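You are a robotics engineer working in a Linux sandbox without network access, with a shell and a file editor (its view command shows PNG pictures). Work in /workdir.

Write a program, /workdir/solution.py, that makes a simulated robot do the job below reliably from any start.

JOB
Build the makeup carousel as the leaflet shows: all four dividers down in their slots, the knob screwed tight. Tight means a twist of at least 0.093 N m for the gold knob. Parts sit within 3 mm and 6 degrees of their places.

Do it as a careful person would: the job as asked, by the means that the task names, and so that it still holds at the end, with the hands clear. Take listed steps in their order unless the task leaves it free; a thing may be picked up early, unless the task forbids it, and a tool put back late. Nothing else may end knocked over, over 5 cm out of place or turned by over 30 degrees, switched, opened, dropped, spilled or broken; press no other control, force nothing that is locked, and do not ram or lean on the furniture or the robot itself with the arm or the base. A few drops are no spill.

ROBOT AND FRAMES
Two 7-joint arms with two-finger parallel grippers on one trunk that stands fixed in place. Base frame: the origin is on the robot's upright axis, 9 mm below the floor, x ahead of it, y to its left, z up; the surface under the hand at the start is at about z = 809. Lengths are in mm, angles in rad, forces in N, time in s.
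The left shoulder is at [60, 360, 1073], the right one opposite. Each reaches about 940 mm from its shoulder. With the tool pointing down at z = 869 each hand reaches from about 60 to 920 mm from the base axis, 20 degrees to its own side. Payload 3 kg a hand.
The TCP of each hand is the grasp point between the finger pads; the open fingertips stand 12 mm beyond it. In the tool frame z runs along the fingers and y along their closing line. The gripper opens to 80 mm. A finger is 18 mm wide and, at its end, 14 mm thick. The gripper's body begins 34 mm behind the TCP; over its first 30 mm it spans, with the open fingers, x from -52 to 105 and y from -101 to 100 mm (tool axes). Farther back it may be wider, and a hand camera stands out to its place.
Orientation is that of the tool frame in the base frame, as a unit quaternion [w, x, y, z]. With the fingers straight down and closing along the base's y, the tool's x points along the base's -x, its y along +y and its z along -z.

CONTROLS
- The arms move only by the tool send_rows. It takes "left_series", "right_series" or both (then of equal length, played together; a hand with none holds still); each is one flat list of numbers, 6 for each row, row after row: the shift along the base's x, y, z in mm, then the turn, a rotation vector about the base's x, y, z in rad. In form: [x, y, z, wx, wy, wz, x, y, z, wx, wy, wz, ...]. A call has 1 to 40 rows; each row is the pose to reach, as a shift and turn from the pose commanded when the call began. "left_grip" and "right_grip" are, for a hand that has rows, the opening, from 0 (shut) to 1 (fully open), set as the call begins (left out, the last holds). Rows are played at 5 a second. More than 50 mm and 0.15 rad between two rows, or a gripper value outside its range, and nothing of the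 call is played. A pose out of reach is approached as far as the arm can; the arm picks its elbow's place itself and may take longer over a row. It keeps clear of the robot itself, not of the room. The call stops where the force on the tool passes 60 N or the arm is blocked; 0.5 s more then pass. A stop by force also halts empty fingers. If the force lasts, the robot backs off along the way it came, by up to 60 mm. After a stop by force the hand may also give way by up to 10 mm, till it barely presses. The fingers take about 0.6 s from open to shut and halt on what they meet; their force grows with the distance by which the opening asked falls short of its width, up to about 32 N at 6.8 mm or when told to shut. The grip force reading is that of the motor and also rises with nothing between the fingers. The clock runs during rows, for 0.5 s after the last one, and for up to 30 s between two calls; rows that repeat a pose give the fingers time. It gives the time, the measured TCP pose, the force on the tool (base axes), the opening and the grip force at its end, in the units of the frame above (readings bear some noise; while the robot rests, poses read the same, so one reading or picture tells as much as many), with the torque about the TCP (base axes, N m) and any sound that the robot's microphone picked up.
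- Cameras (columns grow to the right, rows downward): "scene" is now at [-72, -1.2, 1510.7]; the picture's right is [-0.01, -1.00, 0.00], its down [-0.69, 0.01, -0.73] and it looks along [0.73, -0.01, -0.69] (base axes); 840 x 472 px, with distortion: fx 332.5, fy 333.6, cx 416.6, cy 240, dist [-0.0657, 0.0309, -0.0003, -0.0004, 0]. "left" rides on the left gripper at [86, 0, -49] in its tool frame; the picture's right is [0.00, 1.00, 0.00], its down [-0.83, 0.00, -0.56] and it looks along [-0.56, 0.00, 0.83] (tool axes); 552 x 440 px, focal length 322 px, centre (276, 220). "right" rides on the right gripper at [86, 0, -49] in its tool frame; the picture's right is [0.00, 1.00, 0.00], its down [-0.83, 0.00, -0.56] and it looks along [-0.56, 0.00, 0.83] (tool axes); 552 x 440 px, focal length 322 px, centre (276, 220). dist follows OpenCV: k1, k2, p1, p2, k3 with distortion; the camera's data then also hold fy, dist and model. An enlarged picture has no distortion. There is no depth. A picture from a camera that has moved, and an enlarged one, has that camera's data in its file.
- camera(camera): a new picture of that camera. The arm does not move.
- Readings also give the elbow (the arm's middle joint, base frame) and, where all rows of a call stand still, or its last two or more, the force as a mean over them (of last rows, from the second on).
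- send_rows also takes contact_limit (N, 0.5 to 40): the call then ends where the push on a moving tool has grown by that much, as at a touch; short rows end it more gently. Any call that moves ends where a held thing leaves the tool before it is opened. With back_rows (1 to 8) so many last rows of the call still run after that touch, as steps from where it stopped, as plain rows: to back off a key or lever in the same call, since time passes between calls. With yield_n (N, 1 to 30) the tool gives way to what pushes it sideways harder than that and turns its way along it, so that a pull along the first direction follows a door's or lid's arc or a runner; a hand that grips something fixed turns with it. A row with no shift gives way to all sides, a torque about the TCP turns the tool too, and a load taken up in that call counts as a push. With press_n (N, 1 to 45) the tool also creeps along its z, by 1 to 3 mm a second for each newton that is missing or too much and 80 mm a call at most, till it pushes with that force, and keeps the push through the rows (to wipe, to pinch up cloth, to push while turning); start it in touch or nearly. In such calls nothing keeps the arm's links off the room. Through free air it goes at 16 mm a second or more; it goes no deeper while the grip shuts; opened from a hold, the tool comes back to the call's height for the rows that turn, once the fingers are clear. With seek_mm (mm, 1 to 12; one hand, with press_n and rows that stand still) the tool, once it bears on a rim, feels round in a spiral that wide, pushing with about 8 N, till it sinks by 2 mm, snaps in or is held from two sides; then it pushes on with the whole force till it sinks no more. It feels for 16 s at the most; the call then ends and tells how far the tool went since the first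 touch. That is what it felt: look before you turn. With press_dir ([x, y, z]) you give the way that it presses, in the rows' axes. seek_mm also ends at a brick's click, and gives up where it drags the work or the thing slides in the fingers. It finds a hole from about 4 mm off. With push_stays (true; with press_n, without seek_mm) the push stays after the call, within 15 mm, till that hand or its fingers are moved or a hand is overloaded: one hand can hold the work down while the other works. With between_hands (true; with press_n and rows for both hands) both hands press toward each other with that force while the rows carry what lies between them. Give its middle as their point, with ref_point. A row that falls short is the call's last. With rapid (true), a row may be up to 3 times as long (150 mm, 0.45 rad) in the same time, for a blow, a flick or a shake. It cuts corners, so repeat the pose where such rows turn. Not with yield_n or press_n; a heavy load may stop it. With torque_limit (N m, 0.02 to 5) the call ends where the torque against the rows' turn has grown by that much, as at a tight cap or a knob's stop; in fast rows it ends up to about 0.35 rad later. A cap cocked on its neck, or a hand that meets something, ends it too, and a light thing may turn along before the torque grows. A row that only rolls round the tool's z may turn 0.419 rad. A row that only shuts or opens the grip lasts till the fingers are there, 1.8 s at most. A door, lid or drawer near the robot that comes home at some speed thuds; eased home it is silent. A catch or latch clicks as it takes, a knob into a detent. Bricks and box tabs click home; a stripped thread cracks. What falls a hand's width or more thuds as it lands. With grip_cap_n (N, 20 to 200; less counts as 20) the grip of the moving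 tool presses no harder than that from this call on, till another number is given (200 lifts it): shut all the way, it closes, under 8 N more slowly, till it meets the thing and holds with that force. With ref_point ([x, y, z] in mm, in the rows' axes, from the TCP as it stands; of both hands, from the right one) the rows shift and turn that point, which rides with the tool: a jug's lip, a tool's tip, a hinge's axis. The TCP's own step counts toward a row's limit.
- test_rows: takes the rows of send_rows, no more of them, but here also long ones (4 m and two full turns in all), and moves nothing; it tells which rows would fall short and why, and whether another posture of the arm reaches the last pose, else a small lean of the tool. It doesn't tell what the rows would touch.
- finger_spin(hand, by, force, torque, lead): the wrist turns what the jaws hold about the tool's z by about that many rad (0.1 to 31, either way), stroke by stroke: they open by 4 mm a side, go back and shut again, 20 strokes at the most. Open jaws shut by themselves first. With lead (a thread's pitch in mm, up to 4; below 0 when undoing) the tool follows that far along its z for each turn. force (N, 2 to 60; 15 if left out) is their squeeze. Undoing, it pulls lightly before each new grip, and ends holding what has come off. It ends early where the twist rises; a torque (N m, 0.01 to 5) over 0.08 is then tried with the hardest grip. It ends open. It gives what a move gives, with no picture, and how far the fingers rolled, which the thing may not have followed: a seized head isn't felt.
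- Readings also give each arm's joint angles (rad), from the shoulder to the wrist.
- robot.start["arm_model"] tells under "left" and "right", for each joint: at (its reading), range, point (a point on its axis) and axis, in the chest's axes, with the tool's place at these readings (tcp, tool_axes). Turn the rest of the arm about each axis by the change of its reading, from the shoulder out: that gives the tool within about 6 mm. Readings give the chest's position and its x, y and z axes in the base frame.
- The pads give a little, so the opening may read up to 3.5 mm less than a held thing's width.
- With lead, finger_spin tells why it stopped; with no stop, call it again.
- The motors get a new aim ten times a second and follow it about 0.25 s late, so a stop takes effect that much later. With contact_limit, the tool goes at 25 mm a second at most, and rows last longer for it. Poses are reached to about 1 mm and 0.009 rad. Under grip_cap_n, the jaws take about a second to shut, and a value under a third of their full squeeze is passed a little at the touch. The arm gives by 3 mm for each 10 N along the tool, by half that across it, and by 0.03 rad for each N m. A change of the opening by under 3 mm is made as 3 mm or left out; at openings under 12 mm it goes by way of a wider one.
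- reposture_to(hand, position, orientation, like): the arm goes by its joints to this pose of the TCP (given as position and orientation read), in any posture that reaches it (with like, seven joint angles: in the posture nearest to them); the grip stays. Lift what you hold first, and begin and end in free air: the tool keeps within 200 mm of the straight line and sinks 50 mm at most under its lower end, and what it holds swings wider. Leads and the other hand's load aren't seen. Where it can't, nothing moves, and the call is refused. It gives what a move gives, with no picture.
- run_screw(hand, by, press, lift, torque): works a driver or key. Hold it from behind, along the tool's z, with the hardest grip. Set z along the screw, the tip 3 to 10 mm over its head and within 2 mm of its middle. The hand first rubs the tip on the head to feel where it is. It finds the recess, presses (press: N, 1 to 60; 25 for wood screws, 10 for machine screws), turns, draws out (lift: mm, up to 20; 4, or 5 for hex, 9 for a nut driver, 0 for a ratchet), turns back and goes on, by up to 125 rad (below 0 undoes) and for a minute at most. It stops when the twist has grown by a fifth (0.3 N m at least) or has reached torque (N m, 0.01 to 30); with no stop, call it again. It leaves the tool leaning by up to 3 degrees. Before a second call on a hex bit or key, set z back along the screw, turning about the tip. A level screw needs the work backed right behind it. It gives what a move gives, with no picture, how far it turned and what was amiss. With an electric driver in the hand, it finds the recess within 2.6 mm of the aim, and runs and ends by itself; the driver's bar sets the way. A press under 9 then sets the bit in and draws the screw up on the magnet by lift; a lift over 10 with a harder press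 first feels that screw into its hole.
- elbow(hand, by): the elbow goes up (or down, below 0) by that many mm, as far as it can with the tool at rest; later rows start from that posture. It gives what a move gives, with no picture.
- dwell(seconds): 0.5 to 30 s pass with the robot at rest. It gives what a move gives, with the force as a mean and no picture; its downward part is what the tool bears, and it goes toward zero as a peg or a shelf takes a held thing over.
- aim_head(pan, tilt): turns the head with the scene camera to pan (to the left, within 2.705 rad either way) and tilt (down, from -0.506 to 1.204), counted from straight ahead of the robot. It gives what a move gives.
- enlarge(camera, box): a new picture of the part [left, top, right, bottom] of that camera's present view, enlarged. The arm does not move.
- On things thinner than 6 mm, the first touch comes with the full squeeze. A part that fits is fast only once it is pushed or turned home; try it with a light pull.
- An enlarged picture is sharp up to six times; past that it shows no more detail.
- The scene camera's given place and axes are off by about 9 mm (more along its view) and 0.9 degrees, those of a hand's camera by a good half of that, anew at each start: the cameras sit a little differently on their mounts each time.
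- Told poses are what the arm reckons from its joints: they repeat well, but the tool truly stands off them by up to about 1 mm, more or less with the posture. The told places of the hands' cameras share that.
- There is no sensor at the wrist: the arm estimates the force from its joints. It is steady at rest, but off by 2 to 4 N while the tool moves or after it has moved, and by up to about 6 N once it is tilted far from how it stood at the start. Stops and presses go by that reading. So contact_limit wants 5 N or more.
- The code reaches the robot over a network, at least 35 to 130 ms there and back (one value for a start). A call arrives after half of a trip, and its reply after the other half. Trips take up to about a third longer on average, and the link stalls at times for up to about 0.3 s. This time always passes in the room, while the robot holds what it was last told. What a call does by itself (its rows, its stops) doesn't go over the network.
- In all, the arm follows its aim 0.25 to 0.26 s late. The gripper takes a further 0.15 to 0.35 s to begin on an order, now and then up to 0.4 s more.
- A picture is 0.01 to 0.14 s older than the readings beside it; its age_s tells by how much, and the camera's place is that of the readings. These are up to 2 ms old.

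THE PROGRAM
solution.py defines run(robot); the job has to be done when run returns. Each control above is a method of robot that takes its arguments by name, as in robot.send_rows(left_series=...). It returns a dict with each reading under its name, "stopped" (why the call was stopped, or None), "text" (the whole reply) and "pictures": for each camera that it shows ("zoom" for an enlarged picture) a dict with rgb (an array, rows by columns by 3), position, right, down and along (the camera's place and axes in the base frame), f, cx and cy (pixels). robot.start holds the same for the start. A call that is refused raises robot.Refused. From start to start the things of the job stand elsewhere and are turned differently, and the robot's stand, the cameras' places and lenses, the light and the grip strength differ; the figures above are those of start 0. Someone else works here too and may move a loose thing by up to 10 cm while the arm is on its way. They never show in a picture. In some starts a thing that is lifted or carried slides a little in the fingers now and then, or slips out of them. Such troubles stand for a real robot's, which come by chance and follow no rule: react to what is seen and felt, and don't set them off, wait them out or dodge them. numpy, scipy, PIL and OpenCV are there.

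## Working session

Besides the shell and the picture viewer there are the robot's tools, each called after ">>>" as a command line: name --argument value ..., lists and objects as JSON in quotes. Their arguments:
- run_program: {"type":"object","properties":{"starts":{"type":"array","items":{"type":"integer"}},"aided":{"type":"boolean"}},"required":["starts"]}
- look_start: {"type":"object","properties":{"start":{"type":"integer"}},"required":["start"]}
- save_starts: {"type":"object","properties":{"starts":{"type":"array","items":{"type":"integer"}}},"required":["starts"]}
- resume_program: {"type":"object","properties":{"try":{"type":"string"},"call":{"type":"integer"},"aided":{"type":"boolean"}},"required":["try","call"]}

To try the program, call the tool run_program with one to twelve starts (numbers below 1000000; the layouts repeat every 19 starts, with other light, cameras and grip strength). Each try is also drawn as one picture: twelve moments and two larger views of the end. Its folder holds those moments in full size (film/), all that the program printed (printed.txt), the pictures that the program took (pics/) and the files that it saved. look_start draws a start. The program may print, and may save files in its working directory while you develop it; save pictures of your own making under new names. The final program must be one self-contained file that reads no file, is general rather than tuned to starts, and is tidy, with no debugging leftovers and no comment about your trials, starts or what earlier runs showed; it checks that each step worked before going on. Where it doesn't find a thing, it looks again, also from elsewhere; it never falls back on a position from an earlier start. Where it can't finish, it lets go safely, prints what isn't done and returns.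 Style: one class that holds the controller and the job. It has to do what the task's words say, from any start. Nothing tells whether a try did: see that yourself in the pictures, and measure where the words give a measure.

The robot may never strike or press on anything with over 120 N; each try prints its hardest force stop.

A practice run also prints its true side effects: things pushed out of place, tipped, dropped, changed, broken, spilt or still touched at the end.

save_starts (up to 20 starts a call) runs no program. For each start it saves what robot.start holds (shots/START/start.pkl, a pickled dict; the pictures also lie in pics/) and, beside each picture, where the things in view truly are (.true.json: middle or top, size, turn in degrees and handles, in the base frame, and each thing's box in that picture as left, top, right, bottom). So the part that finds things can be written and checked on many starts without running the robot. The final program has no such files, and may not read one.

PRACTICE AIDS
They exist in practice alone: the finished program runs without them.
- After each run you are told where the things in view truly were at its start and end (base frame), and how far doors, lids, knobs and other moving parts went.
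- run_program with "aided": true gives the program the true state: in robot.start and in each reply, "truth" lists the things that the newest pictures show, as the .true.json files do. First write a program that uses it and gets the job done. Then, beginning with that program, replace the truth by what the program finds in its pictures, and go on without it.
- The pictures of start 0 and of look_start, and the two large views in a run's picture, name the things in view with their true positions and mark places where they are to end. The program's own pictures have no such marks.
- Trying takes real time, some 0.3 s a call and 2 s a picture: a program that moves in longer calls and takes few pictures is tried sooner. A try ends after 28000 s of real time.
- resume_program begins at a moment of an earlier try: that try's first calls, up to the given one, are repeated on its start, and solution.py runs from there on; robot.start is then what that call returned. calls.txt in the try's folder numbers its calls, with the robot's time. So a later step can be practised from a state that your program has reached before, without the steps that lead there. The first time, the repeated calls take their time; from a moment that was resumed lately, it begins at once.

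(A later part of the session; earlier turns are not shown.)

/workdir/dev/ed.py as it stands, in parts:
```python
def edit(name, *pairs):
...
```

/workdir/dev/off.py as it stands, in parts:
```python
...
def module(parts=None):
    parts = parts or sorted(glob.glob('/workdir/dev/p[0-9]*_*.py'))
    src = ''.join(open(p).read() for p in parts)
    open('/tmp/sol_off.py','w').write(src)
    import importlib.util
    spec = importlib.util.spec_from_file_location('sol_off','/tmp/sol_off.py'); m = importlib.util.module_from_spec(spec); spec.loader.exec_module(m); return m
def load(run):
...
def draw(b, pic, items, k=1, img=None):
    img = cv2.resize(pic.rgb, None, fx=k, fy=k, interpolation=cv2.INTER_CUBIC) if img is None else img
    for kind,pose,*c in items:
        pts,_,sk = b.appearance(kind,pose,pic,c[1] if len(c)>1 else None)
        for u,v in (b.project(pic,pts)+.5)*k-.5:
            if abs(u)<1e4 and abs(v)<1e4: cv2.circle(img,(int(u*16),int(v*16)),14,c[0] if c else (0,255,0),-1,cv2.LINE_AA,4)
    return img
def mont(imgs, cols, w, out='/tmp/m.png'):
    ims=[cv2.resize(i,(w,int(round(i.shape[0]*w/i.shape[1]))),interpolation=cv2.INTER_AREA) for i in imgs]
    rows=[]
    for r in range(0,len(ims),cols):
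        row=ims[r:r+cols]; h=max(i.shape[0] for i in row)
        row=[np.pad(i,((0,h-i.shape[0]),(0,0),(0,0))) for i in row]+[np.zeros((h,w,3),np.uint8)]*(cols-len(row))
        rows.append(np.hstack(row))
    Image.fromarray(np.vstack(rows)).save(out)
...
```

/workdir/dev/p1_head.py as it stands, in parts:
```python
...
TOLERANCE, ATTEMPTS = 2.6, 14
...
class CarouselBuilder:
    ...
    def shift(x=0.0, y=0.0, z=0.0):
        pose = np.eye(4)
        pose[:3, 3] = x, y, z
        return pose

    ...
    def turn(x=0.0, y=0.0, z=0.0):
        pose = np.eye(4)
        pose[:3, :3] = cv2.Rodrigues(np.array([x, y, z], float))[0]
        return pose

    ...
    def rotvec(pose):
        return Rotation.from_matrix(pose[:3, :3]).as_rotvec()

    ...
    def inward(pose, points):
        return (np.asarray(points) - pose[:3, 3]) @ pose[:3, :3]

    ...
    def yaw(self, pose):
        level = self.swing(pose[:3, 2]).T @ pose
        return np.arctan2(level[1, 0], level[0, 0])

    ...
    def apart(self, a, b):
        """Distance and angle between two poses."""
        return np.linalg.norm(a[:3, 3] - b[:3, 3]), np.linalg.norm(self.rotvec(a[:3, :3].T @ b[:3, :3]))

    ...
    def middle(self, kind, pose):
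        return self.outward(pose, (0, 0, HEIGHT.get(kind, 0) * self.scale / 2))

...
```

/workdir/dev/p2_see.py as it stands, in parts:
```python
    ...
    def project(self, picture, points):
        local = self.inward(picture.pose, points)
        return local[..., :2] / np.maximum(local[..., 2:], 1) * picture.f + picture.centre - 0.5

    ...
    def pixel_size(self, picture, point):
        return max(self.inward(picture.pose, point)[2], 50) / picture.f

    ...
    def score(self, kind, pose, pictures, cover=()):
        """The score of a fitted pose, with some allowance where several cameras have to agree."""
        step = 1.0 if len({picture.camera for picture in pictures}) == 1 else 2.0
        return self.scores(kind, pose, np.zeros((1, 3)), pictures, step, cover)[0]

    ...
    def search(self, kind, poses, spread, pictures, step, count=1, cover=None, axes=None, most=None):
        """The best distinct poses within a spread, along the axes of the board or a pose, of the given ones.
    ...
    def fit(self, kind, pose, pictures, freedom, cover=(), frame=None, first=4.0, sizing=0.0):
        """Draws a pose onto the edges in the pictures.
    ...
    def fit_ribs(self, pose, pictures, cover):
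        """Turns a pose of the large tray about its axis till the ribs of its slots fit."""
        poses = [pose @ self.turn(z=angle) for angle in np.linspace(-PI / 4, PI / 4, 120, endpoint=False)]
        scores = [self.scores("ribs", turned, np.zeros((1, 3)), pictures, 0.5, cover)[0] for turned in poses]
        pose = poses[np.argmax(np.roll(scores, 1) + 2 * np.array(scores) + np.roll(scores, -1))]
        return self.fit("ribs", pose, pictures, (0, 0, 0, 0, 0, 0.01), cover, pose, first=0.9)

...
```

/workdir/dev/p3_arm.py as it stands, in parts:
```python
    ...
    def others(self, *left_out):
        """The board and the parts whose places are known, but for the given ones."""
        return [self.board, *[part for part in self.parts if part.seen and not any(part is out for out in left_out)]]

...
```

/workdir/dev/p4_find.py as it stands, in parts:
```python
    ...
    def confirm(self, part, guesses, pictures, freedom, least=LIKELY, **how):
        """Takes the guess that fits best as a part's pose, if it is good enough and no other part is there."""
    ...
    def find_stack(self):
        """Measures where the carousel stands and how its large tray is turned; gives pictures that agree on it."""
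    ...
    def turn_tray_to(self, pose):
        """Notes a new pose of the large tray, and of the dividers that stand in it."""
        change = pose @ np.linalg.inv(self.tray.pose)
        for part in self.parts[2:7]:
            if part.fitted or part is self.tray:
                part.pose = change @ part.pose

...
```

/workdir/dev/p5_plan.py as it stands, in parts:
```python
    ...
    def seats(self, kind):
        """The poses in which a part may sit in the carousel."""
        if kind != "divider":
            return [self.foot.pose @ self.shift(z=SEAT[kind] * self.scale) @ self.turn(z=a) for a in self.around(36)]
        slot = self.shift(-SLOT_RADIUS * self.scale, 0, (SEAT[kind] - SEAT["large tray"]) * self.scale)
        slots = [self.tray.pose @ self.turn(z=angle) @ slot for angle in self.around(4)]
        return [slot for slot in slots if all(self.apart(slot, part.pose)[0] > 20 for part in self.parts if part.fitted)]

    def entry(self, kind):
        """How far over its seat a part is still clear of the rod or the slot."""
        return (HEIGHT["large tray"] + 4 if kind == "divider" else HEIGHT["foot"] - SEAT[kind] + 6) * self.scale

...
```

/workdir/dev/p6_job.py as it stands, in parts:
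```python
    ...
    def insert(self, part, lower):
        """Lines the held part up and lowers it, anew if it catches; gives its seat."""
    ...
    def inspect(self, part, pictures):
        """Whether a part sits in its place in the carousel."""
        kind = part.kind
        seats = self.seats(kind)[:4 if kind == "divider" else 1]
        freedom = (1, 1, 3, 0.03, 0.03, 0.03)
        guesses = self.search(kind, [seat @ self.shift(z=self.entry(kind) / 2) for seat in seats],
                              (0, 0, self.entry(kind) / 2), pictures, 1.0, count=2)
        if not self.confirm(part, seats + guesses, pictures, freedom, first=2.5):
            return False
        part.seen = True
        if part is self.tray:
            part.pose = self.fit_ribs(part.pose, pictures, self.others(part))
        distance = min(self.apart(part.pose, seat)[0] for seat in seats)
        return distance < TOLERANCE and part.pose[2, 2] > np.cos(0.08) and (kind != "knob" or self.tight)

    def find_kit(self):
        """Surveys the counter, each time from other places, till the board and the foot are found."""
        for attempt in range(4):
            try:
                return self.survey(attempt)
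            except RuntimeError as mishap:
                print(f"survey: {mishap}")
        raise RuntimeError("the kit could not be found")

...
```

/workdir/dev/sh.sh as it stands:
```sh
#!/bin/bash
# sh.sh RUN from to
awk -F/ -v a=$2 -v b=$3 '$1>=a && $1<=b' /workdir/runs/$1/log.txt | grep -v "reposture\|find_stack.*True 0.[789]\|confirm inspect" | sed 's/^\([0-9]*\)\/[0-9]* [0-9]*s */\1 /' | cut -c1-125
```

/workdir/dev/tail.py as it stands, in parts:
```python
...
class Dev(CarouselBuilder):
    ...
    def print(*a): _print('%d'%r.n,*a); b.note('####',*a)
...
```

```bash
cd /workdir/dev && cat p3_arm.py; cat off.py mk.sh ed.py; ls /workdir/runs | tail -30
```

```text
    # ---------------------------------------------------------------- arms

    def call(self, control, **arguments):
        """Runs a control that moves the robot; tells why it stopped early, if it did."""
        reply = getattr(self.robot, control)(**arguments)
        self.state.update(reply)
        part = self.held
        if part:
            part.pose = self.pose(part.hand) @ part.grip
            if "left the tool" in (reply["stopped"] or "") or self.opening(part.hand) < 0.72 * part.width - 0.5:
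                self.held, part.hand, part.seen = None, None, False
                raise RuntimeError("it slipped out of the fingers")
        return reply["stopped"]

    def pose(self, hand):
        w, x, y, z = self.state[hand + "_orientation"]
        return self.shift(*self.state[hand + "_position"]) @ self.turn(*Rotation.from_quat([x, y, z, w]).as_rotvec())

    def opening(self, hand):
        return self.state[hand + "_opening"]

    @staticmethod
    def shoulder(hand):
        return np.multiply(SHOULDER, (1, SIDE[hand], 1))

    @staticmethod
    def nearer_hand(point):
        return "left" if point[1] > 0 else "right"

    def slack_yaw(self, hand, point):
        """The tool's yaw at a point with the last joint in the middle of its range."""
        x, y, _ = point - self.shoulder(hand)
        return np.arctan2(y, x) - SIDE[hand] * PI / 4

    def forearm(self, hand, pose):
        """Points along the forearm, from the wrist on, with the tool at a pose."""
        flange = self.outward(pose, (0, 0, -WRIST_BACK))
        back = self.shoulder(hand) + (0, 0, 100) - flange
        wrist = flange + WRIST_OFFSET * self.unit(back - (back @ pose[:3, 2]) * pose[:3, 2])
        bend = np.sqrt(max(0, (ARM_LENGTH + 8) ** 2 - np.sum((self.shoulder(hand) - wrist) ** 2)))
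        return wrist + np.outer((0, 70, 140, 210), self.unit(self.shoulder(hand) + (0, 0, 0.8 * bend) - wrist))

    def strain(self, hand, pose):
        """How awkward a pose is for an arm; from 1 on it is out of reach."""
        stretch = np.linalg.norm(self.forearm(hand, pose)[0] - self.shoulder(hand))
        twist = self.unfold(hand, pose)[5] - self.slack_yaw(hand, pose[:3, 3])
        return max((stretch / ARM_LENGTH) ** 16, (twist / 2.45) ** 6)

    def unfold(self, hand, pose):
        """A tool pose as place, swing and yaw; the yaw is the one that the last joint's range holds."""
        upright, slack = pose @ self.turn(y=PI), self.slack_yaw(hand, pose[:3, 3])
        swing = self.rotvec(self.swing(upright[:3, 2]))
        return np.r_[pose[:3, 3], swing[:2], slack + self.wrap(self.yaw(upright) - slack)]

    def fold(self, values):
        return self.shift(*values[:3]) @ self.turn(*values[3:5]) @ self.tool(values[5])

    def leg(self, hand, start, goal, step, turn=None):
        """Poses from after a start to a goal, a step and a turn apart at most."""
        a, b = self.unfold(hand, start), self.unfold(hand, goal)
        turning = np.linalg.norm((b - a)[3:5]) + abs(b - a)[5]
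        count = max(np.linalg.norm((b - a)[:3]) / step, turning / (turn or min(0.13, step / 100)))
        return [self.fold(values) for values in np.linspace(a, b, int(count) + 2)[1:]]

    def rows(self, hand, poses):
        now, rows = self.pose(hand), [np.zeros(6)]
        for pose in poses:
            turn = self.rotvec(pose[:3, :3] @ now[:3, :3].T)
            turn = min(turn, turn - 2 * PI * self.unit(turn), key=lambda way: np.linalg.norm(way - rows[-1][3:]))
            rows.append(np.r_[(pose - now)[:3, 3], turn])
        return np.ravel(rows[1:]).tolist()

    def rehearse(self, hand, goals):
        """What the robot says to a hand going through these poses."""
        poses = [pose for a, b in zip([self.pose(hand), *goals], goals) for pose in self.leg(hand, a, b, 300, 0.7)]
        return self.robot.test_rows(**{hand + "_series": self.rows(hand, poses)})["text"]

    def in_reach(self, hand, goals):
        return "every row is in reach" in self.rehearse(hand, goals)

    def follow(self, goals, step=35.0, **options):
        """Moves the hands through their lists of goals; tells why it stopped early, if it did."""
        return self.play({hand: [pose for a, b in zip([self.pose(hand), *poses], poses)
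                                 for pose in [*self.leg(hand, a, b, step), b]]
                          for hand, poses in goals.items()}, **options)

    def play(self, paths, **options):
        """Sends the hands' poses as rows."""
        count = max(map(len, paths.values()))
        for chunk in np.array_split(np.arange(count), 1 + count // 40):
            series = {hand + "_series": self.rows(hand, [path[min(i, len(path) - 1)] for i in chunk])
                      for hand, path in paths.items()}
            stopped = self.call("send_rows", **series, **options)
            if stopped:
                return stopped
        return None

    def move(self, hand, *goals, step=35.0):
        stopped = self.follow({hand: goals}, min(step, 25.0) if self.held else step)
        if np.any(np.greater(self.apart(self.pose(hand), goals[-1]), (7, 0.07))):
            raise RuntimeError(f"the {hand} hand did not get there: {stopped or 'out of reach'}")

    def settle(self, hand, goal):
        """Brings a hand to a pose nearby as exactly as it goes."""
        for _ in range(3):
            if np.any(np.greater(self.apart(self.pose(hand), goal), (0.6, 0.008))):
                self.move(hand, goal, step=8)

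    def feel(self, hand, goal, force=9, step=4.0):
        """Goes slowly toward a pose till the hand meets something; tells how far short it ended."""
        self.follow({hand: [goal]}, step, contact_limit=force)
        return self.apart(self.pose(hand), goal)[0]

    def set_opening(self, hand, opening):
        self.call("send_rows", **{hand + "_series": [0.0] * 6, hand + "_grip": float(min(opening / 80, 1))})

    # ---------------------------------------------------------------- room to move

    def others(self, *left_out):
        """The board and the parts whose places are known, but for the given ones."""
        return [self.board, *[part for part in self.parts if part.seen and not any(part is out for out in left_out)]]

    def ground(self, point):
        """Height of the board, or of the counter, under a point."""
        on_board = np.all(abs(self.inward(self.board.pose, point)[:2]) < np.multiply(BOARD[:2], self.scale))
        return self.board.pose[2, 3] - (0 if on_board else BOARD[2] * self.scale)

    def hand_skin(self, pose, opening):
        return self.outward(pose, np.vstack([self.box_points(HAND_BOXES, 12), self.box_points(self.finger_boxes(opening), 4)]))

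    def obstacles(self, hand, *left_out):
        """Points on all that a hand has to keep clear of, but for the given parts."""
        skins = [self.skin(part.kind, part.pose) for part in self.others(*left_out)[1:] if part.hand != hand]
        return np.vstack([self.fixtures, self.hand_skin(self.pose(OTHER[hand]), self.opening(OTHER[hand])), *skins])

    def gap(self, pose, opening, points):
        """Room between points and a hand at a pose, up to 30; the hand's body wants more than its fingers."""
        local = self.inward(pose, points)
        local = local[(abs(local - (27, 0, -130)) < (110, 135, 175)).all(1)]
        return min(self.box_distance(self.finger_boxes(opening), local[local[:, 2] > -65]).min(initial=30),
                   self.box_distance(HAND_BOXES, local[local[:, 2] < 0]).min(initial=33) - 3)

    def clearance(self, hand, pose, opening, points):
        """Room round a hand and its forearm at a pose; only the fingers may come down to the ground."""
        forearm, ground = self.forearm(hand, pose), self.board.pose[2, 3]
        return min(self.gap(pose, opening, points), cdist(forearm, points).min() - ARM_RADIUS,
                   forearm[0, 2] - ARM_RADIUS - 20 - ground,
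                   self.outward(pose, self.box_points(HAND_BOXES, 999))[:, 2].min() - 3 - ground)

    def route(self, hand, goal, margin=10):
        """The lowest way on which a hand and its load get over a goal, or None."""
        start, points = self.pose(hand), self.obstacles(hand)
        load = self.box_points(self.finger_boxes(self.opening(hand)), 999)
        if self.held and self.held.hand == hand:
            load = np.vstack([load, self.skin(self.held.kind, self.held.grip)[::3]])
        tree = cKDTree(points)

        def free(pose):
            carried = self.outward(pose, load)
            return (carried[:, 2].min() > self.board.pose[2, 3] + margin
                    and tree.query(carried, distance_upper_bound=margin)[0].min() > margin
                    and self.clearance(hand, pose, self.opening(hand), points) > margin)

        for height in np.arange(min(start[2, 3], goal[2, 3]), self.board.pose[2, 3] + 400, 15):
            way = [self.shift(z=max(0, height - pose[2, 3])) @ pose for pose in (start, goal)]
            if free(way[0]) and all(free(pose) for pose in self.leg(hand, *way, 18)[::-1]):
                return way
        return None

    def travel(self, hand, goal):
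        """Moves a hand to a pose that it can come down on from above."""
        way = self.route(hand, goal)
        if way is None:
            raise RuntimeError(f"the {hand} hand has no free way there")
        self.move(hand, *way, goal)

    def park(self, hand):
        """Takes an empty hand to where it waits, in an easy posture."""
        lookout = self.lookout(hand)
        if self.apart(self.pose(hand), lookout)[0] > 10:
            self.follow({hand: [*(self.route(hand, lookout) or [self.shift(z=150) @ self.pose(hand)]), lookout]})
        if self.opening(hand) < 70:
            self.set_opening(hand, 80)
        if abs(np.subtract(self.state[hand + "_joint angles"], self.rest_joints[hand])).max() > 0.3:
            x, y, z, w = Rotation.from_matrix(lookout[:3, :3]).as_quat().tolist()
            self.call("reposture_to", hand=hand, position=lookout[:3, 3].tolist(), orientation=[w, x, y, z],
                      like=self.rest_joints[hand])

"""offline helpers: load a run's log with pictures"""
import pickle, glob, os, sys, numpy as np, cv2
from types import SimpleNamespace
from PIL import Image
def module(parts=None):
    parts = parts or sorted(glob.glob('/workdir/dev/p[0-9]*_*.py'))
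    src = ''.join(open(p).read() for p in parts)
    open('/tmp/sol_off.py','w').write(src)
    import importlib.util
    spec = importlib.util.spec_from_file_location('sol_off','/tmp/sol_off.py'); m = importlib.util.module_from_spec(spec); spec.loader.exec_module(m); return m
def load(run):
    d = run if os.path.isdir(run) else '/workdir/runs/'+run
    log = pickle.load(open(d+'/log.pkl','rb'))
    files = sorted(glob.glob(d+'/pics/*.png'), key=lambda f:int(os.path.basename(f).split('_')[0]))
    first = [f for f in files if os.path.basename(f).startswith('000_')]; rest = [f for f in files if f not in first]
    for k,v in log[0][2]['pictures'].items():
        f=[f for f in first if k in os.path.basename(f)]
        if f: v['rgb'] = np.array(Image.open(f[0]).convert('RGB'))
    i=0
    for name,kw,r in log[1:]:
        for k,v in r.get('pictures',{}).items():
            v['rgb'] = np.array(Image.open(rest[i]).convert('RGB')); v['file']=rest[i]; i+=1
    return log
def pictures(m, log, b=None):
    b = b or m.CarouselBuilder(SimpleNamespace(start=log[0][2]))
    ps = [b.picture(h, log[0][2]['pictures'][h]) for h in m.SIDE]
    for name,kw,r in log[1:]:
        if name in ('camera','enlarge'):
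            v = list(r['pictures'].values())[0]; p=b.picture(kw['camera'], v); p.truth=r.get('truth'); p.file=v['file']; ps.append(p)
        elif name!='test_rows': b.state.update(r)
    return b, ps
def draw(b, pic, items, k=1, img=None):
    img = cv2.resize(pic.rgb, None, fx=k, fy=k, interpolation=cv2.INTER_CUBIC) if img is None else img
    for kind,pose,*c in items:
        pts,_,sk = b.appearance(kind,pose,pic,c[1] if len(c)>1 else None)
        for u,v in (b.project(pic,pts)+.5)*k-.5:
            if abs(u)<1e4 and abs(v)<1e4: cv2.circle(img,(int(u*16),int(v*16)),14,c[0] if c else (0,255,0),-1,cv2.LINE_AA,4)
    return img
def mont(imgs, cols, w, out='/tmp/m.png'):
    ims=[cv2.resize(i,(w,int(round(i.shape[0]*w/i.shape[1]))),interpolation=cv2.INTER_AREA) for i in imgs]
    rows=[]
    for r in range(0,len(ims),cols):
        row=ims[r:r+cols]; h=max(i.shape[0] for i in row)
        row=[np.pad(i,((0,h-i.shape[0]),(0,0),(0,0))) for i in row]+[np.zeros((h,w,3),np.uint8)]*(cols-len(row))
        rows.append(np.hstack(row))
    Image.fromarray(np.vstack(rows)).save(out)
def label(img,t):
    img=np.ascontiguousarray(img); s=img.shape[1]/700; cv2.putText(img,t,(4,int(26*s)),0,0.9*s,(255,255,0),max(1,int(2*s))); return img
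NAMES={'carousel foot':'foot','steel bearing':'bearing','large carousel tray':'large tray','gold spacer':'spacer','small carousel tray':'small tray','pink lipstick plate':'plate','pink divider':'divider','gold knob':'knob'}
DATA=(0,1,5,6,7,8,10,12,14,16,17)
def dataset(m,s):
    run=f'013_start{s}' if s else '012_start0'
    log=load(run); b=m.CarouselBuilder(SimpleNamespace(start=log[0][2]))
    b.camera_error,b.mount=pickle.load(open('/workdir/dev/cal.pkl','rb'))[run]
    b,ps=pictures(m,log,b); T=[]
    for t in log[0][2]['truth']:
        if t['name']=='carousel foot': sc=(t['size'][2]/163.6+t['size'][0]/115)/2
    for t in log[0][2]['truth']:
        if t['name'] in NAMES:
            k=NAMES[t['name']]; T.append((k,b.shift(*t['centre'])@b.turn(z=np.radians(t['yaw']))@b.turn(x=np.pi*(t['tilt']>150))@b.shift(z=-m.HEIGHT.get(k,44)*sc/2)))
    B=[t for n,kw,r in log for t in (r.get('truth') or []) if 'work board' in t['name']][0]
    return b,ps,T,sc,B
def dataset2(m,s):
    b,ps,T,sc,B=dataset(m,s); b.board,b.scale,b.tint=pickle.load(open('/workdir/dev/board.pkl','rb'))[s]; return b,ps,T
class Stub:
    Refused=type('Refused',(Exception,),{})
    def __init__(s,start): s.start=start
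    def test_rows(s,**k): return {'text':'every row is in reach'}
def at(run, call, m=None):
    """builder as of the last snapshot before call, robot state at call, and {call: picture}"""
    m=m or module(); log=load(run); st=pickle.load(open(f'/workdir/runs/{run}/states.pkl','rb'))
    b=m.CarouselBuilder(Stub(log[0][2])); vars(b).update(pickle.loads(st[max([k for k in st if k<=call] or [min(st)])])); P={}
    for i,(name,kw,r) in enumerate(log[:call+1]):
        if r.get('truth'): b.truth=r['truth']
        if name in ('camera','enlarge'): P[i]=b.picture(kw['camera'],list(r['pictures'].values())[0])
        elif name!='test_rows' and i: b.state.update(r)
    return m,b,P
#!/bin/sh
cd /workdir; if [ "$1" = final ]; then cat dev/p[1-9]_*.py > solution.py; else cat dev/p[1-9]_*.py dev/rec.py dev/tail.py $1 > solution.py; fi; python3 -m py_compile solution.py && wc -l solution.py
def edit(name, *pairs):
    import glob
    p=glob.glob(f'/workdir/dev/{name}*.py')[0]; s=open(p).read()
    for old,new in zip(pairs[::2],pairs[1::2]):
        if isinstance(old,tuple):
            a=s.index(old[0]); e=s.index(old[1],a) if old[1] else len(s); s=s[:a]+new+s[e:]
        else:
            assert s.count(old)==1,(s.count(old),old); s=s.replace(old,new)
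    open(p,'w').write(s)
013_start1
013_start10
013_start12
013_start14
013_start16
013_start17
013_start5
013_start6
013_start7
013_start8
014_start1
015_start0
015_start1
016_start0
016_start2
016_start3
016_start4
017_start10
017_start5
017_start7
017_start8
018_start10
018_start16
018_start8
019_start10
019_start11
019_start12
019_start6
019_start8
019_start9
```

```bash
cd /workdir/dev; cat dv.py; python3 dv.py 019_start6 019_start9 2>&1 | tail -50
```

```text
--- context 2
dev/off.py = offline helpers (module(), load(run), pictures(), draw(), mont(), dataset2(m,s) on runs 013_*). Perception tested OK: board rough (scene search) -> tint -> tray+foot multi-view (z, scale) -> board refit; part scores true>=.74 false<=.63; hand views ~0.4mm.
Design: parts p1 head/shapes, p2 see, p3 arm+room, p4 find, p5 plan, p6 job. Mishaps = RuntimeError. One handover max (pick grasp -> final grasp of other hand), else set down and replan.
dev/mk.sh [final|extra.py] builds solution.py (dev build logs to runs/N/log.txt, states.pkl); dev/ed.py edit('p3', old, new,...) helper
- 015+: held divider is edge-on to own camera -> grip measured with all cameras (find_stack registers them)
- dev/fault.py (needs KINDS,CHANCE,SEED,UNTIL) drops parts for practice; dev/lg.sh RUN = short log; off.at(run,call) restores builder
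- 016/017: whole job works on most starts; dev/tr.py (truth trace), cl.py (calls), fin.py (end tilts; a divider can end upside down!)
"""dv.py RUN: divider insertions, truth relative to the tray's slots"""
import pickle,sys,numpy as np
for run in sys.argv[1:]:
  log=pickle.load(open(f'/workdir/runs/{run}/log.pkl','rb')); out=[]; last=-9
  for i,(n,kw,r) in enumerate(log):
    if n!='send_rows' or kw.get('contact_limit')!=9: continue
    h='left' if 'left_series' in kw else 'right'
    if not 1<r[h+'_opening']<4: continue
    for rr,tag in ([(next(x[2] for x in log[i-1::-1] if x[0]=='send_rows'),'\n%d %s'%(i,h[0]))] if i>last+1 else [])+[(r,'!' if r['stopped'] else '')]:
        T=rr['truth']; tr=[t for t in T if 'large' in t['name']][0]; d=min([t for t in T if 'divider' in t['name']],key=lambda t:np.linalg.norm(np.subtract(t['centre'],rr[h+'_position'])))
        v=np.subtract(d['centre'],tr['centre']); a=(np.degrees(np.arctan2(v[1],v[0]))-tr['yaw']+45)%90-45
        out.append('%s[r%.1f s%.1f y%.0f t%.0f z%.0f T%.0f]'%(tag,np.hypot(*v[:2]),np.radians(a)*43,(d['yaw']-tr['yaw']+45)%90-45,d['tilt'],v[2]-2,tr['yaw']))
    last=i
  print(run,' '.join(out))
019_start6 
150 l[r45.2 s-0.0 y0 t1 z51 T162] [r45.2 s0.7 y1 t1 z32 T161] [r43.0 s1.8 y2 t0 z28 T160] [r43.3 s0.1 y1 t0 z0 T161] 
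186 l[r45.2 s0.9 y0 t1 z51 T154] [r45.2 s0.9 y0 t1 z31 T154] [r43.4 s1.5 y2 t1 z28 T152] [r41.6 s-0.9 y0 t1 z0 T154] 
223 l[r46.1 s-0.3 y0 t0 z52 T66] [r45.2 s0.1 y1 t1 z32 T65] [r43.5 s1.5 y1 t1 z29 T65] [r43.0 s0.2 y1 t1 z0 T65] 
258 l[r45.2 s-0.5 y1 t2 z51 T-27] [r45.2 s0.2 y2 t2 z31 T-28] [r42.9 s1.7 y4 t2 z27 T-30] ![r42.9 s2.4 y5 t1 z21 T-31] 
268 l[r45.8 s-0.5 y2 t2 z51 T-31] [r45.3 s0.4 y2 t1 z32 T-31] [r42.7 s3.3 y8 t1 z28 T-37] [r43.6 s3.1 y7 t1 z0 T-36]
019_start9 
119 l[r44.9 s0.9 y1 t0 z50 T-112] [r45.3 s-0.0 y0 t1 z31 T-112] [r44.0 s0.5 y0 t0 z28 T-112] [r43.1 s0.1 y0 t0 z0 T-112] 
155 l[r45.3 s-0.0 y2 t1 z51 T-112] [r44.9 s0.9 y2 t2 z31 T-112] [r43.1 s2.4 y5 t1 z28 T-115] ![r43.1 s2.4 y5 t1 z20 T-115] 
166 l[r46.1 s-1.6 y1 t1 z50 T-115] [r44.3 s3.4 y6 t2 z31 T-120] [r42.5 s4.8 y9 t1 z27 T-123] ![r44.7 s3.3 y7 t1 z1 T-121] 
203 l[r46.3 s-1.0 y0 t0 z50 T-56] [r46.3 s-0.3 y1 t0 z30 T-57] [r44.9 s0.2 y2 t1 z27 T-58] ![r43.3 s0.5 y1 t1 z0 T-57] 
239 l[r45.6 s-0.8 y1 t0 z50 T39] [r45.6 s-0.8 y1 t0 z31 T39] [r43.3 s1.0 y0 t0 z26 T39] [r43.3 s1.0 y0 t0 z0 T39]
```

```bash
cd /workdir/dev && cat rec.py tail.py fault.py; sh sh.sh 019_start6 255 285 | cut -c1-220; python3 - <<'E'
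import pickle
log=pickle.load(open('/workdir/runs/019_start6/log.pkl','rb'))
print([t for t in log[270][2]['truth'] if 'large' in t['name'] or 'divider' in t['name']])
E
```

```text
import pickle as _pickle
class Rec:
    """dev only: records replies (without pixels) for offline replay"""
    def __init__(s, robot):
        s.r = robot; s.start = robot.start; s.Refused = robot.Refused; s.log = [('start', {}, s.strip(robot.start))]; s.truth = {}; s.n = 0; s.npic = 0
        s.last_truth = robot.start.get('truth')
    def strip(s, r):
        r = dict(r); r['pictures'] = {k: {a: b for a, b in v.items() if a != 'rgb'} for k, v in r.get('pictures', {}).items()}; return r
    def __getattr__(s, name):
        def f(**kw):
            r = getattr(s.r, name)(**kw); s.n += 1; s.npic += len(r.get('pictures', {}))
            s.log.append((name, kw, s.strip(r))); s.last_truth = r.get('truth', s.last_truth)
            odd = [l[:150] for l in r['text'].split('\n') if l.startswith(('heard', 'left hand', 'right hand'))]
            if odd and name != 'test_rows': print('   !!', s.n, odd)
            return r
        return f
    def save(s): _pickle.dump(s.log, open('log.pkl', 'wb'))


import time as _time, traceback as _tb
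_N={'carousel foot':'foot','steel bearing':'bearing','large carousel tray':'large tray','gold spacer':'spacer','small carousel tray':'small tray','pink lipstick plate':'plate','pink divider':'divider','gold knob':'knob'}
class Dev(CarouselBuilder):
    LOG=[]
    def note(s,*a): s.LOG.append('%d/%d %.0fs '%(s.robot.n,s.robot.npic,s.state['clock'])+' '.join(str(np.round(x,2).tolist()) if isinstance(x,(float,np.ndarray,np.floating)) else str(x) for x in a))
    def err(s,part):
        T=[t for t in s.robot.last_truth or [] if _N.get(t['name'])==part.kind]
        if not T: return ''
        m=s.middle(part.kind,part.pose); t=min(T,key=lambda t:np.linalg.norm(m-t['centre']))
        return 'err %s tilt %.0f/%s'%((m-t['centre']).round(1).tolist(),np.degrees(np.arccos(min(1,part.pose[2,2]))),t['tilt'])
    def best_fit(s,*a,**k):
        r=super().best_fit(*a,**k); s.last=r[0]; return r
    def confirm(s,part,g,pics,*a,**k):
        import sys; r=super().confirm(part,g,pics,*a,**k); who=sys._getframe(1).f_code.co_name
        if who!='take_stock' or not r or s.last<0.68: s.note('  confirm',who,part.kind,r,float(s.last),len(pics),s.err(part) if r else '')
        return r
    def feel(s,hand,goal,**k):
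        r=super().feel(hand,goal,**k); s.note('  feel short',r,s.state[hand+'_force'],'STOP' if s.state['stopped'] else ''); return r
    def choose(s,part):
        t=_time.time(); c=super().choose(part)
        if c is None: s.note('choose NONE',part.kind,s.inward(s.board.pose,s.middle(part.kind,part.pose)),part.pose[2,:3],s.err(part)); return
        u=s.unfold(c.hand,part.pose@c.symmetry@c.grasp.pose)
        s.note('choose',part.kind,c.hand,'final',c.grasp.final,'cost',c.cost,'open',c.opening,u,'cpu',_time.time()-t); return c
    def measure_grip(s,part,p):
        g=part.grip; super().measure_grip(part,p); m=s.middle(part.kind,part.grip)
        s.note('  grip',m,'d',m-s.middle(part.kind,g),np.degrees(s.rotvec(part.grip@np.linalg.inv(g))),s.opening(part.hand))
    def call(s,control,**k):
        r=super().call(control,**k)
        if control!='send_rows' or (r and 'contact_limit' not in k): s.note('  ',control,r)
        return r
    def centre_on(s,h,k):
        r=super().centre_on(h,k); s.note('  left',r); return r
    def inspect(s,part,p):
        r=super().inspect(part,p); S=s.seats(part.kind); q=min(S,key=lambda q:s.apart(q,part.pose)[0]); s.note('inspect',part.kind,r,s.inward(q,part.pose[:3,3])); return r
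    def gauge(s,*a,**k):
        super().gauge(*a,**k); s.note('gauge',s.scale*100,s.foot.pose[:3,3],s.err(s.foot))
    def take_stock(s):
        t=_time.time(); r=super().take_stock(); s.snap(); return r
    def hunt(s,part,p):
        t=_time.process_time(); s.snap(); super().hunt(part,p); s.note('hunted cpu',_time.process_time()-t); s.snap()
    def snap(s):
        d={k:v for k,v in vars(s).items() if k not in('robot','shapes','state')}; s.robot.states[s.robot.n]=_pickle.dumps(d)
_print=print
def run(robot):
    global print
    r=Rec(robot); r.states={}; b=Dev(r); b.LOG=[]; t=_time.process_time()
    def print(*a): _print('%d'%r.n,*a); b.note('####',*a)
    try: b.build()
    except Exception: _print(_tb.format_exc()[-900:])
    finally:
        r.save(); open('log.txt','w').write('\n'.join(b.LOG)+'\n'); _pickle.dump(r.states,open('states.pkl','wb')); T=max([x[2]['truth'] for x in r.log if x[2].get('truth')][-4:] or [[]],key=len); _print([(t['name'],t['tilt']) for t in T if t['name'] in _N and t['tilt']>2],'cpu',round(_time.process_time()-t),'pics',r.npic)


# dev only: practise the recoveries by letting parts fall on the way
import random as _random
class Faulty(Dev):
    def move(s,hand,*goals,step=35.0):
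        p=s.held
        if not hasattr(s,'rng'): s.rng=_random.Random(int(s.robot.start['left_position'][0]*10)+SEED); s.dropped=[]
        if p and p.hand==hand and p.kind in KINDS and step>30 and not any(p is q for q in s.dropped) and s.apart(s.pose(hand),goals[-1])[0]>40 and s.rng.random()<CHANCE:
            s.dropped.append(p); path=[q for a,b in zip([s.pose(hand),*goals],goals) for q in s.leg(hand,a,b,25)]
            k=s.rng.randrange(len(path)); s.play({hand:path[:k+1]}); s.note('DROP',p.kind,s.inward(s.board.pose,p.pose[:3,3])); s.set_opening(hand,p.width+10)
            s.held=p.hand=None; p.seen=False; raise RuntimeError('let fall for practice')
        super().move(hand,*goals,step=step)
    def add(s,part):
        if part.kind==UNTIL: raise RuntimeError('practice ends')
        super().add(part)
Dev=Faulty
256 confirm measure_grip divider True 0.6 3 err [-0.6, -1.3, 0.3] tilt 1/1
256 grip [-8.28, -0.3, 21.95] d [0.34, -0.3, -0.28] [0.24, -0.54, 0.2] 2.1
258 feel short 0.46 [1.8, 0.5, -0.5] 
259 feel short 0.51 [1.4, -0.2, -0.5] 
260 feel short 23.99 [1.0, 0.0, 1.5] STOP
266 confirm measure_grip divider True 0.6 3 err [0.4, -0.3, -0.3] tilt 0/2
266 grip [-8.49, -0.17, 22.16] d [-0.21, 0.13, 0.21] [-0.13, 0.19, 0.33] 2.1
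268 feel short 0.81 [0.2, -0.4, 3.2] 
269 feel short 0.94 [-0.9, -0.7, 1.5] 
270 feel short 2.38 [-0.7, -0.4, 5.4] 
279 inspect divider True [0.38, -0.41, -0.75]
[{'name': 'large carousel tray', 'centre': [568.0, -76.0, 847.0], 'size': [150.0, 150.0, 48.0], 'yaw': -36.0, 'tilt': 0, 'foot_top_z': [823.0, 872.0]}, {'name': 'pink divider', 'centre': [543.0, -109.0, 849.0], 'size': [58.0, 3.0, 44.0], 'yaw': 54.0, 'tilt': 0, 'foot_top_z': [827.0, 871.0]}, {'name': 'pink divider', 'centre': [601.0, -101.0, 849.0], 'size': [58.0, 3.0, 44.0], 'yaw': 143.0, 'tilt': 0, 'foot_top_z': [827.0, 871.0]}, {'name': 'pink divider', 'centre': [592.0, -43.0, 849.0], 'size': [58.0, 3.0, 44.0], 'yaw': -126.0, 'tilt': 0, 'foot_top_z': [827.0, 871.0]}, {'name': 'pink divider', 'centre': [531.0, -53.0, 849.0], 'size': [58.0, 3.0, 44.0], 'yaw': -29.0, 'tilt': 1, 'foot_top_z': [827.0, 871.0]}]
```

```bash
cd /workdir/dev && python3 - <<'E'
from ed import edit
edit('p6', ('        freedom = (1, 1, 3, 0.03, 0.03, 0.03)\n','    def find_kit'), '''        half, skews = self.entry(kind) / 2, (0, -0.12, 0.12) if kind == "divider" else (0,)
        poses = [seat @ self.shift(z=half) @ self.turn(z=skew) for seat in seats for skew in skews]
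        guesses = self.search(kind, poses, (7.5 * any(skews), 7.5 * any(skews), half), pictures, 1.5, count=3)
        if not self.confirm(part, guesses + seats, pictures, (1, 1, 3, 0.03, 0.03, 0.03), first=2.5):
            return False
        part.seen = True
        if part is self.tray:
            part.pose = self.fit_ribs(part.pose, pictures, self.others(part))
        seat = min(seats, key=lambda seat: self.apart(part.pose, seat)[0])
        distance, angle = self.apart(part.pose, seat)
        angle = angle if kind == "divider" else np.arccos(min(part.pose[2, 2], 1))
        return distance < TOLERANCE and angle < 0.08 and (kind != "knob" or self.tight)

''')
E
cat > ev_insp.py <<'E'
import sys,re,time; from off import *
m=module()
for run in sys.argv[1:]:
    L=open(f'/workdir/runs/{run}/log.txt').read().split('\n')
    for l in L:
        if ' inspect divider' not in l: continue
        call=int(l.split('/')[0]); m,b,P=at(run,call,m); ks=[]; k=call
        while k in P and len(ks)<3: ks.insert(0,k); k-=1
        pics=[P[k] for k in ks]; b.look_all=lambda *a:pics
        part=next(p for p in b.parts if not p.fitted)
        T=[t for t in b.truth if 'large' in t['name']][0]
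        # turn the tray as the run did
        D=[t for t in b.truth if 'divider' in t['name'] and np.linalg.norm(np.subtract(t['centre'],T['centre']))<60]
        best=None
        for q in range(4):
            pose=b.shift(*b.tray.pose[:3,3])@b.turn(z=np.radians(T['yaw'])+q*np.pi/2); ch=pose@np.linalg.inv(b.tray.pose)
            e=sum(min(np.linalg.norm(b.middle('divider',ch@p.pose)-t['centre']) for t in D) for p in b.parts[3:7] if p.fitted) if D else 0
            if best is None or e<best[0]: best=e,pose
        b.turn_tray_to(best[1]); part.seen=False
        b.find_stack(); t=time.time(); r=b.inspect(part,pics); seat=min(b.seats('divider'),key=lambda q:b.apart(q,part.pose)[0])
        t0=min(D,key=lambda t:np.linalg.norm(b.middle('divider',part.pose)-t['centre'])) if D else None
        print(run,call,r,b.inward(seat,part.pose[:3,3]).round(1),np.degrees(b.rotvec(np.linalg.inv(seat)@part.pose)).round(1),'true',t0 and (t0['yaw']-T['yaw']+45)%90-45,'tray err',round((np.degrees(b.yaw(b.tray.pose))-T['yaw']+45)%90-45,1),round(b.score('divider',part.pose,pics,b.others(part)),2),round(time.time()-t,1),flush=True)
E
python3 ev_insp.py 019_start6 019_start9 019_start8
```

```text
019_start6 162 True [-0.3  0.9 -0.1] [ 1.  -0.4 -0.2] true 0.0 tray err -0.1 0.76 1.5
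019_start6 162 True [-0.3  0.9 -0.1] [ 1.  -0.4 -0.2] true 0.0 tray err -0.1 0.76 1.4
019_start6 197 True [0.1 0.6 0. ] [1.3 0.  0.3] true 0.0 tray err -0.1 0.77 1.2
019_start6 197 True [0.1 0.6 0. ] [1.3 0.  0.3] true 0.0 tray err -0.1 0.77 1.2
019_start6 234 True [ 2.4 -0.3 -0.4] [-0.7 -0.4  0.5] true 0.0 tray err -0.7 0.79 1.0
019_start6 234 True [ 2.4 -0.3 -0.4] [-0.7 -0.4  0.5] true 0.0 tray err -0.7 0.79 1.1
019_start6 279 False [ 0.2 -2.8 -0.5] [ 0.4 -0.2  7.7] true 7.0 tray err -0.2 0.78 0.6
019_start6 279 False [ 0.2 -2.8 -0.5] [ 0.4 -0.2  7.7] true 7.0 tray err -0.2 0.78 0.6
019_start9 129 True [ 0.3  0.8 -0.4] [ 1.1 -0.   0.2] true 1.0 tray err 0.5 0.8 1.5
019_start9 129 True [ 0.3  0.8 -0.4] [ 1.1 -0.   0.2] true 1.0 tray err 0.5 0.8 1.4
019_start9 178 False [-0.1 -4.  -0.3] [-0.9  0.1  8.2] true 8.0 tray err -0.2 0.76 1.3
019_start9 178 False [-0.1 -4.  -0.3] [-0.9  0.1  8.2] true 8.0 tray err -0.2 0.76 1.3
019_start9 215 False [-0.3 -3.5 -0.3] [-0.5  0.3  6.5] true 8.0 tray err 0.8 0.79 1.0
019_start9 215 False [-0.3 -3.5 -0.3] [-0.5  0.3  6.5] true 8.0 tray err 0.8 0.79 1.0
019_start9 249 False [ 0.3 -4.4  0.4] [0.  0.  6.7] true 8.0 tray err -0.2 0.78 0.6
019_start9 249 False [ 0.3 -4.4  0.4] [0.  0.  6.7] true 8.0 tray err -0.2 0.78 0.6
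019_start8 125 False [-251.7 -185.5  -26.3] [   0.     0.  -160.2] true None tray err -0.1 -0.0 1.3
019_start8 125 False [-251.7 -185.5  -26.3] [   0.     0.  -160.2] true None tray err -0.1 -0.0 1.3
019_start8 177 True [ 0.6 -0.  -0.2] [0.6 0.5 0.4] true 0.0 tray err 0.1 0.73 1.6
019_start8 177 True [ 0.6 -0.  -0.2] [0.6 0.5 0.4] true 0.0 tray err 0.1 0.73 1.5
019_start8 215 False [1.  2.4 0.6] [ 0.7 -0.7  7.1] true 0.0 tray err 0.1 0.73 1.3
019_start8 215 False [1.  2.4 0.6] [ 0.7 -0.7  7.1] true 0.0 tray err 0.1 0.73 1.5
019_start8 263 True [ 1.7  1.1 -0.3] [ 0.3  0.1 -0.2] true 0.0 tray err 0.7 0.78 1.3
019_start8 263 True [ 1.7  1.1 -0.3] [ 0.3  0.1 -0.2] true 0.0 tray err 0.7 0.78 1.4
019_start8 299 True [ 1.8  1.  -0.4] [0.5 0.1 0. ] true 0.0 tray err 0.0 0.79 0.8
019_start8 299 True [ 1.8  1.  -0.4] [0.5 0.1 0. ] true 0.0 tray err 0.0 0.79 0.8
```

```bash
cd /workdir/dev && cat > t.py <<'E'
import sys,re,time; from off import *
m=module(); run,call=sys.argv[1],int(sys.argv[2])
m,b,P=at(run,call,m); pics=[P[k] for k in range(call-2,call+1)]; b.look_all=lambda *a:pics
part=next(p for p in b.parts if not p.fitted)
T=[t for t in b.truth if 'large' in t['name']][0]
D=[t for t in b.truth if 'divider' in t['name'] and np.linalg.norm(np.subtract(t['centre'],T['centre']))<60]
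print(T,D)
best=None
for q in range(4):
    pose=b.shift(*b.tray.pose[:3,3])@b.turn(z=np.radians(T['yaw'])+q*np.pi/2); ch=pose@np.linalg.inv(b.tray.pose)
    e=sum(min(np.linalg.norm(b.middle('divider',ch@p.pose)-t['centre']) for t in D) for p in b.parts[3:7] if p.fitted)
    if best is None or e<best[0]: best=e,pose
b.turn_tray_to(best[1]); part.seen=False; b.find_stack(); b.inspect(part,pics); seat=min(b.seats('divider'),key=lambda q:b.apart(q,part.pose)[0])
c=b.others(part); f=b.fit('divider',seat,pics,(1,1,3,.03,.03,.03),c,first=2.5)
for q in (part.pose,seat,f): print(b.inward(seat,q[:3,3]).round(1),round(b.score('divider',q,pics,c),2),[round(b.score('divider',q,[p],c),2) for p in pics])
ims=[]
for p in pics:
    u,v=b.project(p,b.middle('divider',seat)); h=int(55/b.pixel_size(p,seat[:3,3])*4)
    for it in ([],[('divider',part.pose,(0,255,0),c),('divider',f,(0,0,255),c)]):
        I=np.pad(draw(b,p,it,4),((h,h),(h,h),(0,0))); ims.append(I[int(v*4):int(v*4)+2*h,int(u*4):int(u*4)+2*h])
mont(ims[::2]+ims[1::2],3,420)
E
python3 t.py 019_start8 215
```

```text
{'name': 'large carousel tray', 'centre': [729.0, 41.0, 853.0], 'size': [153.0, 153.0, 49.0], 'yaw': -59.0, 'tilt': 0, 'foot_top_z': [829.0, 878.0]} [{'name': 'pink divider', 'centre': [751.0, 4.0, 855.0], 'size': [59.0, 3.0, 45.0], 'yaw': 121.0, 'tilt': 0, 'foot_top_z': [833.0, 878.0]}, {'name': 'pink divider', 'centre': [692.0, 19.0, 855.0], 'size': [59.0, 3.0, 45.0], 'yaw': 31.0, 'tilt': 0, 'foot_top_z': [833.0, 878.0]}]
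[1.  2.4 0.6] 0.73 [np.float64(0.65), np.float64(0.69), np.float64(0.72)]
[0. 0. 0.] 0.72 [np.float64(0.76), np.float64(0.61), np.float64(0.74)]
[ 0.  -0.  -0.3] 0.76 [np.float64(0.78), np.float64(0.66), np.float64(0.73)]
```

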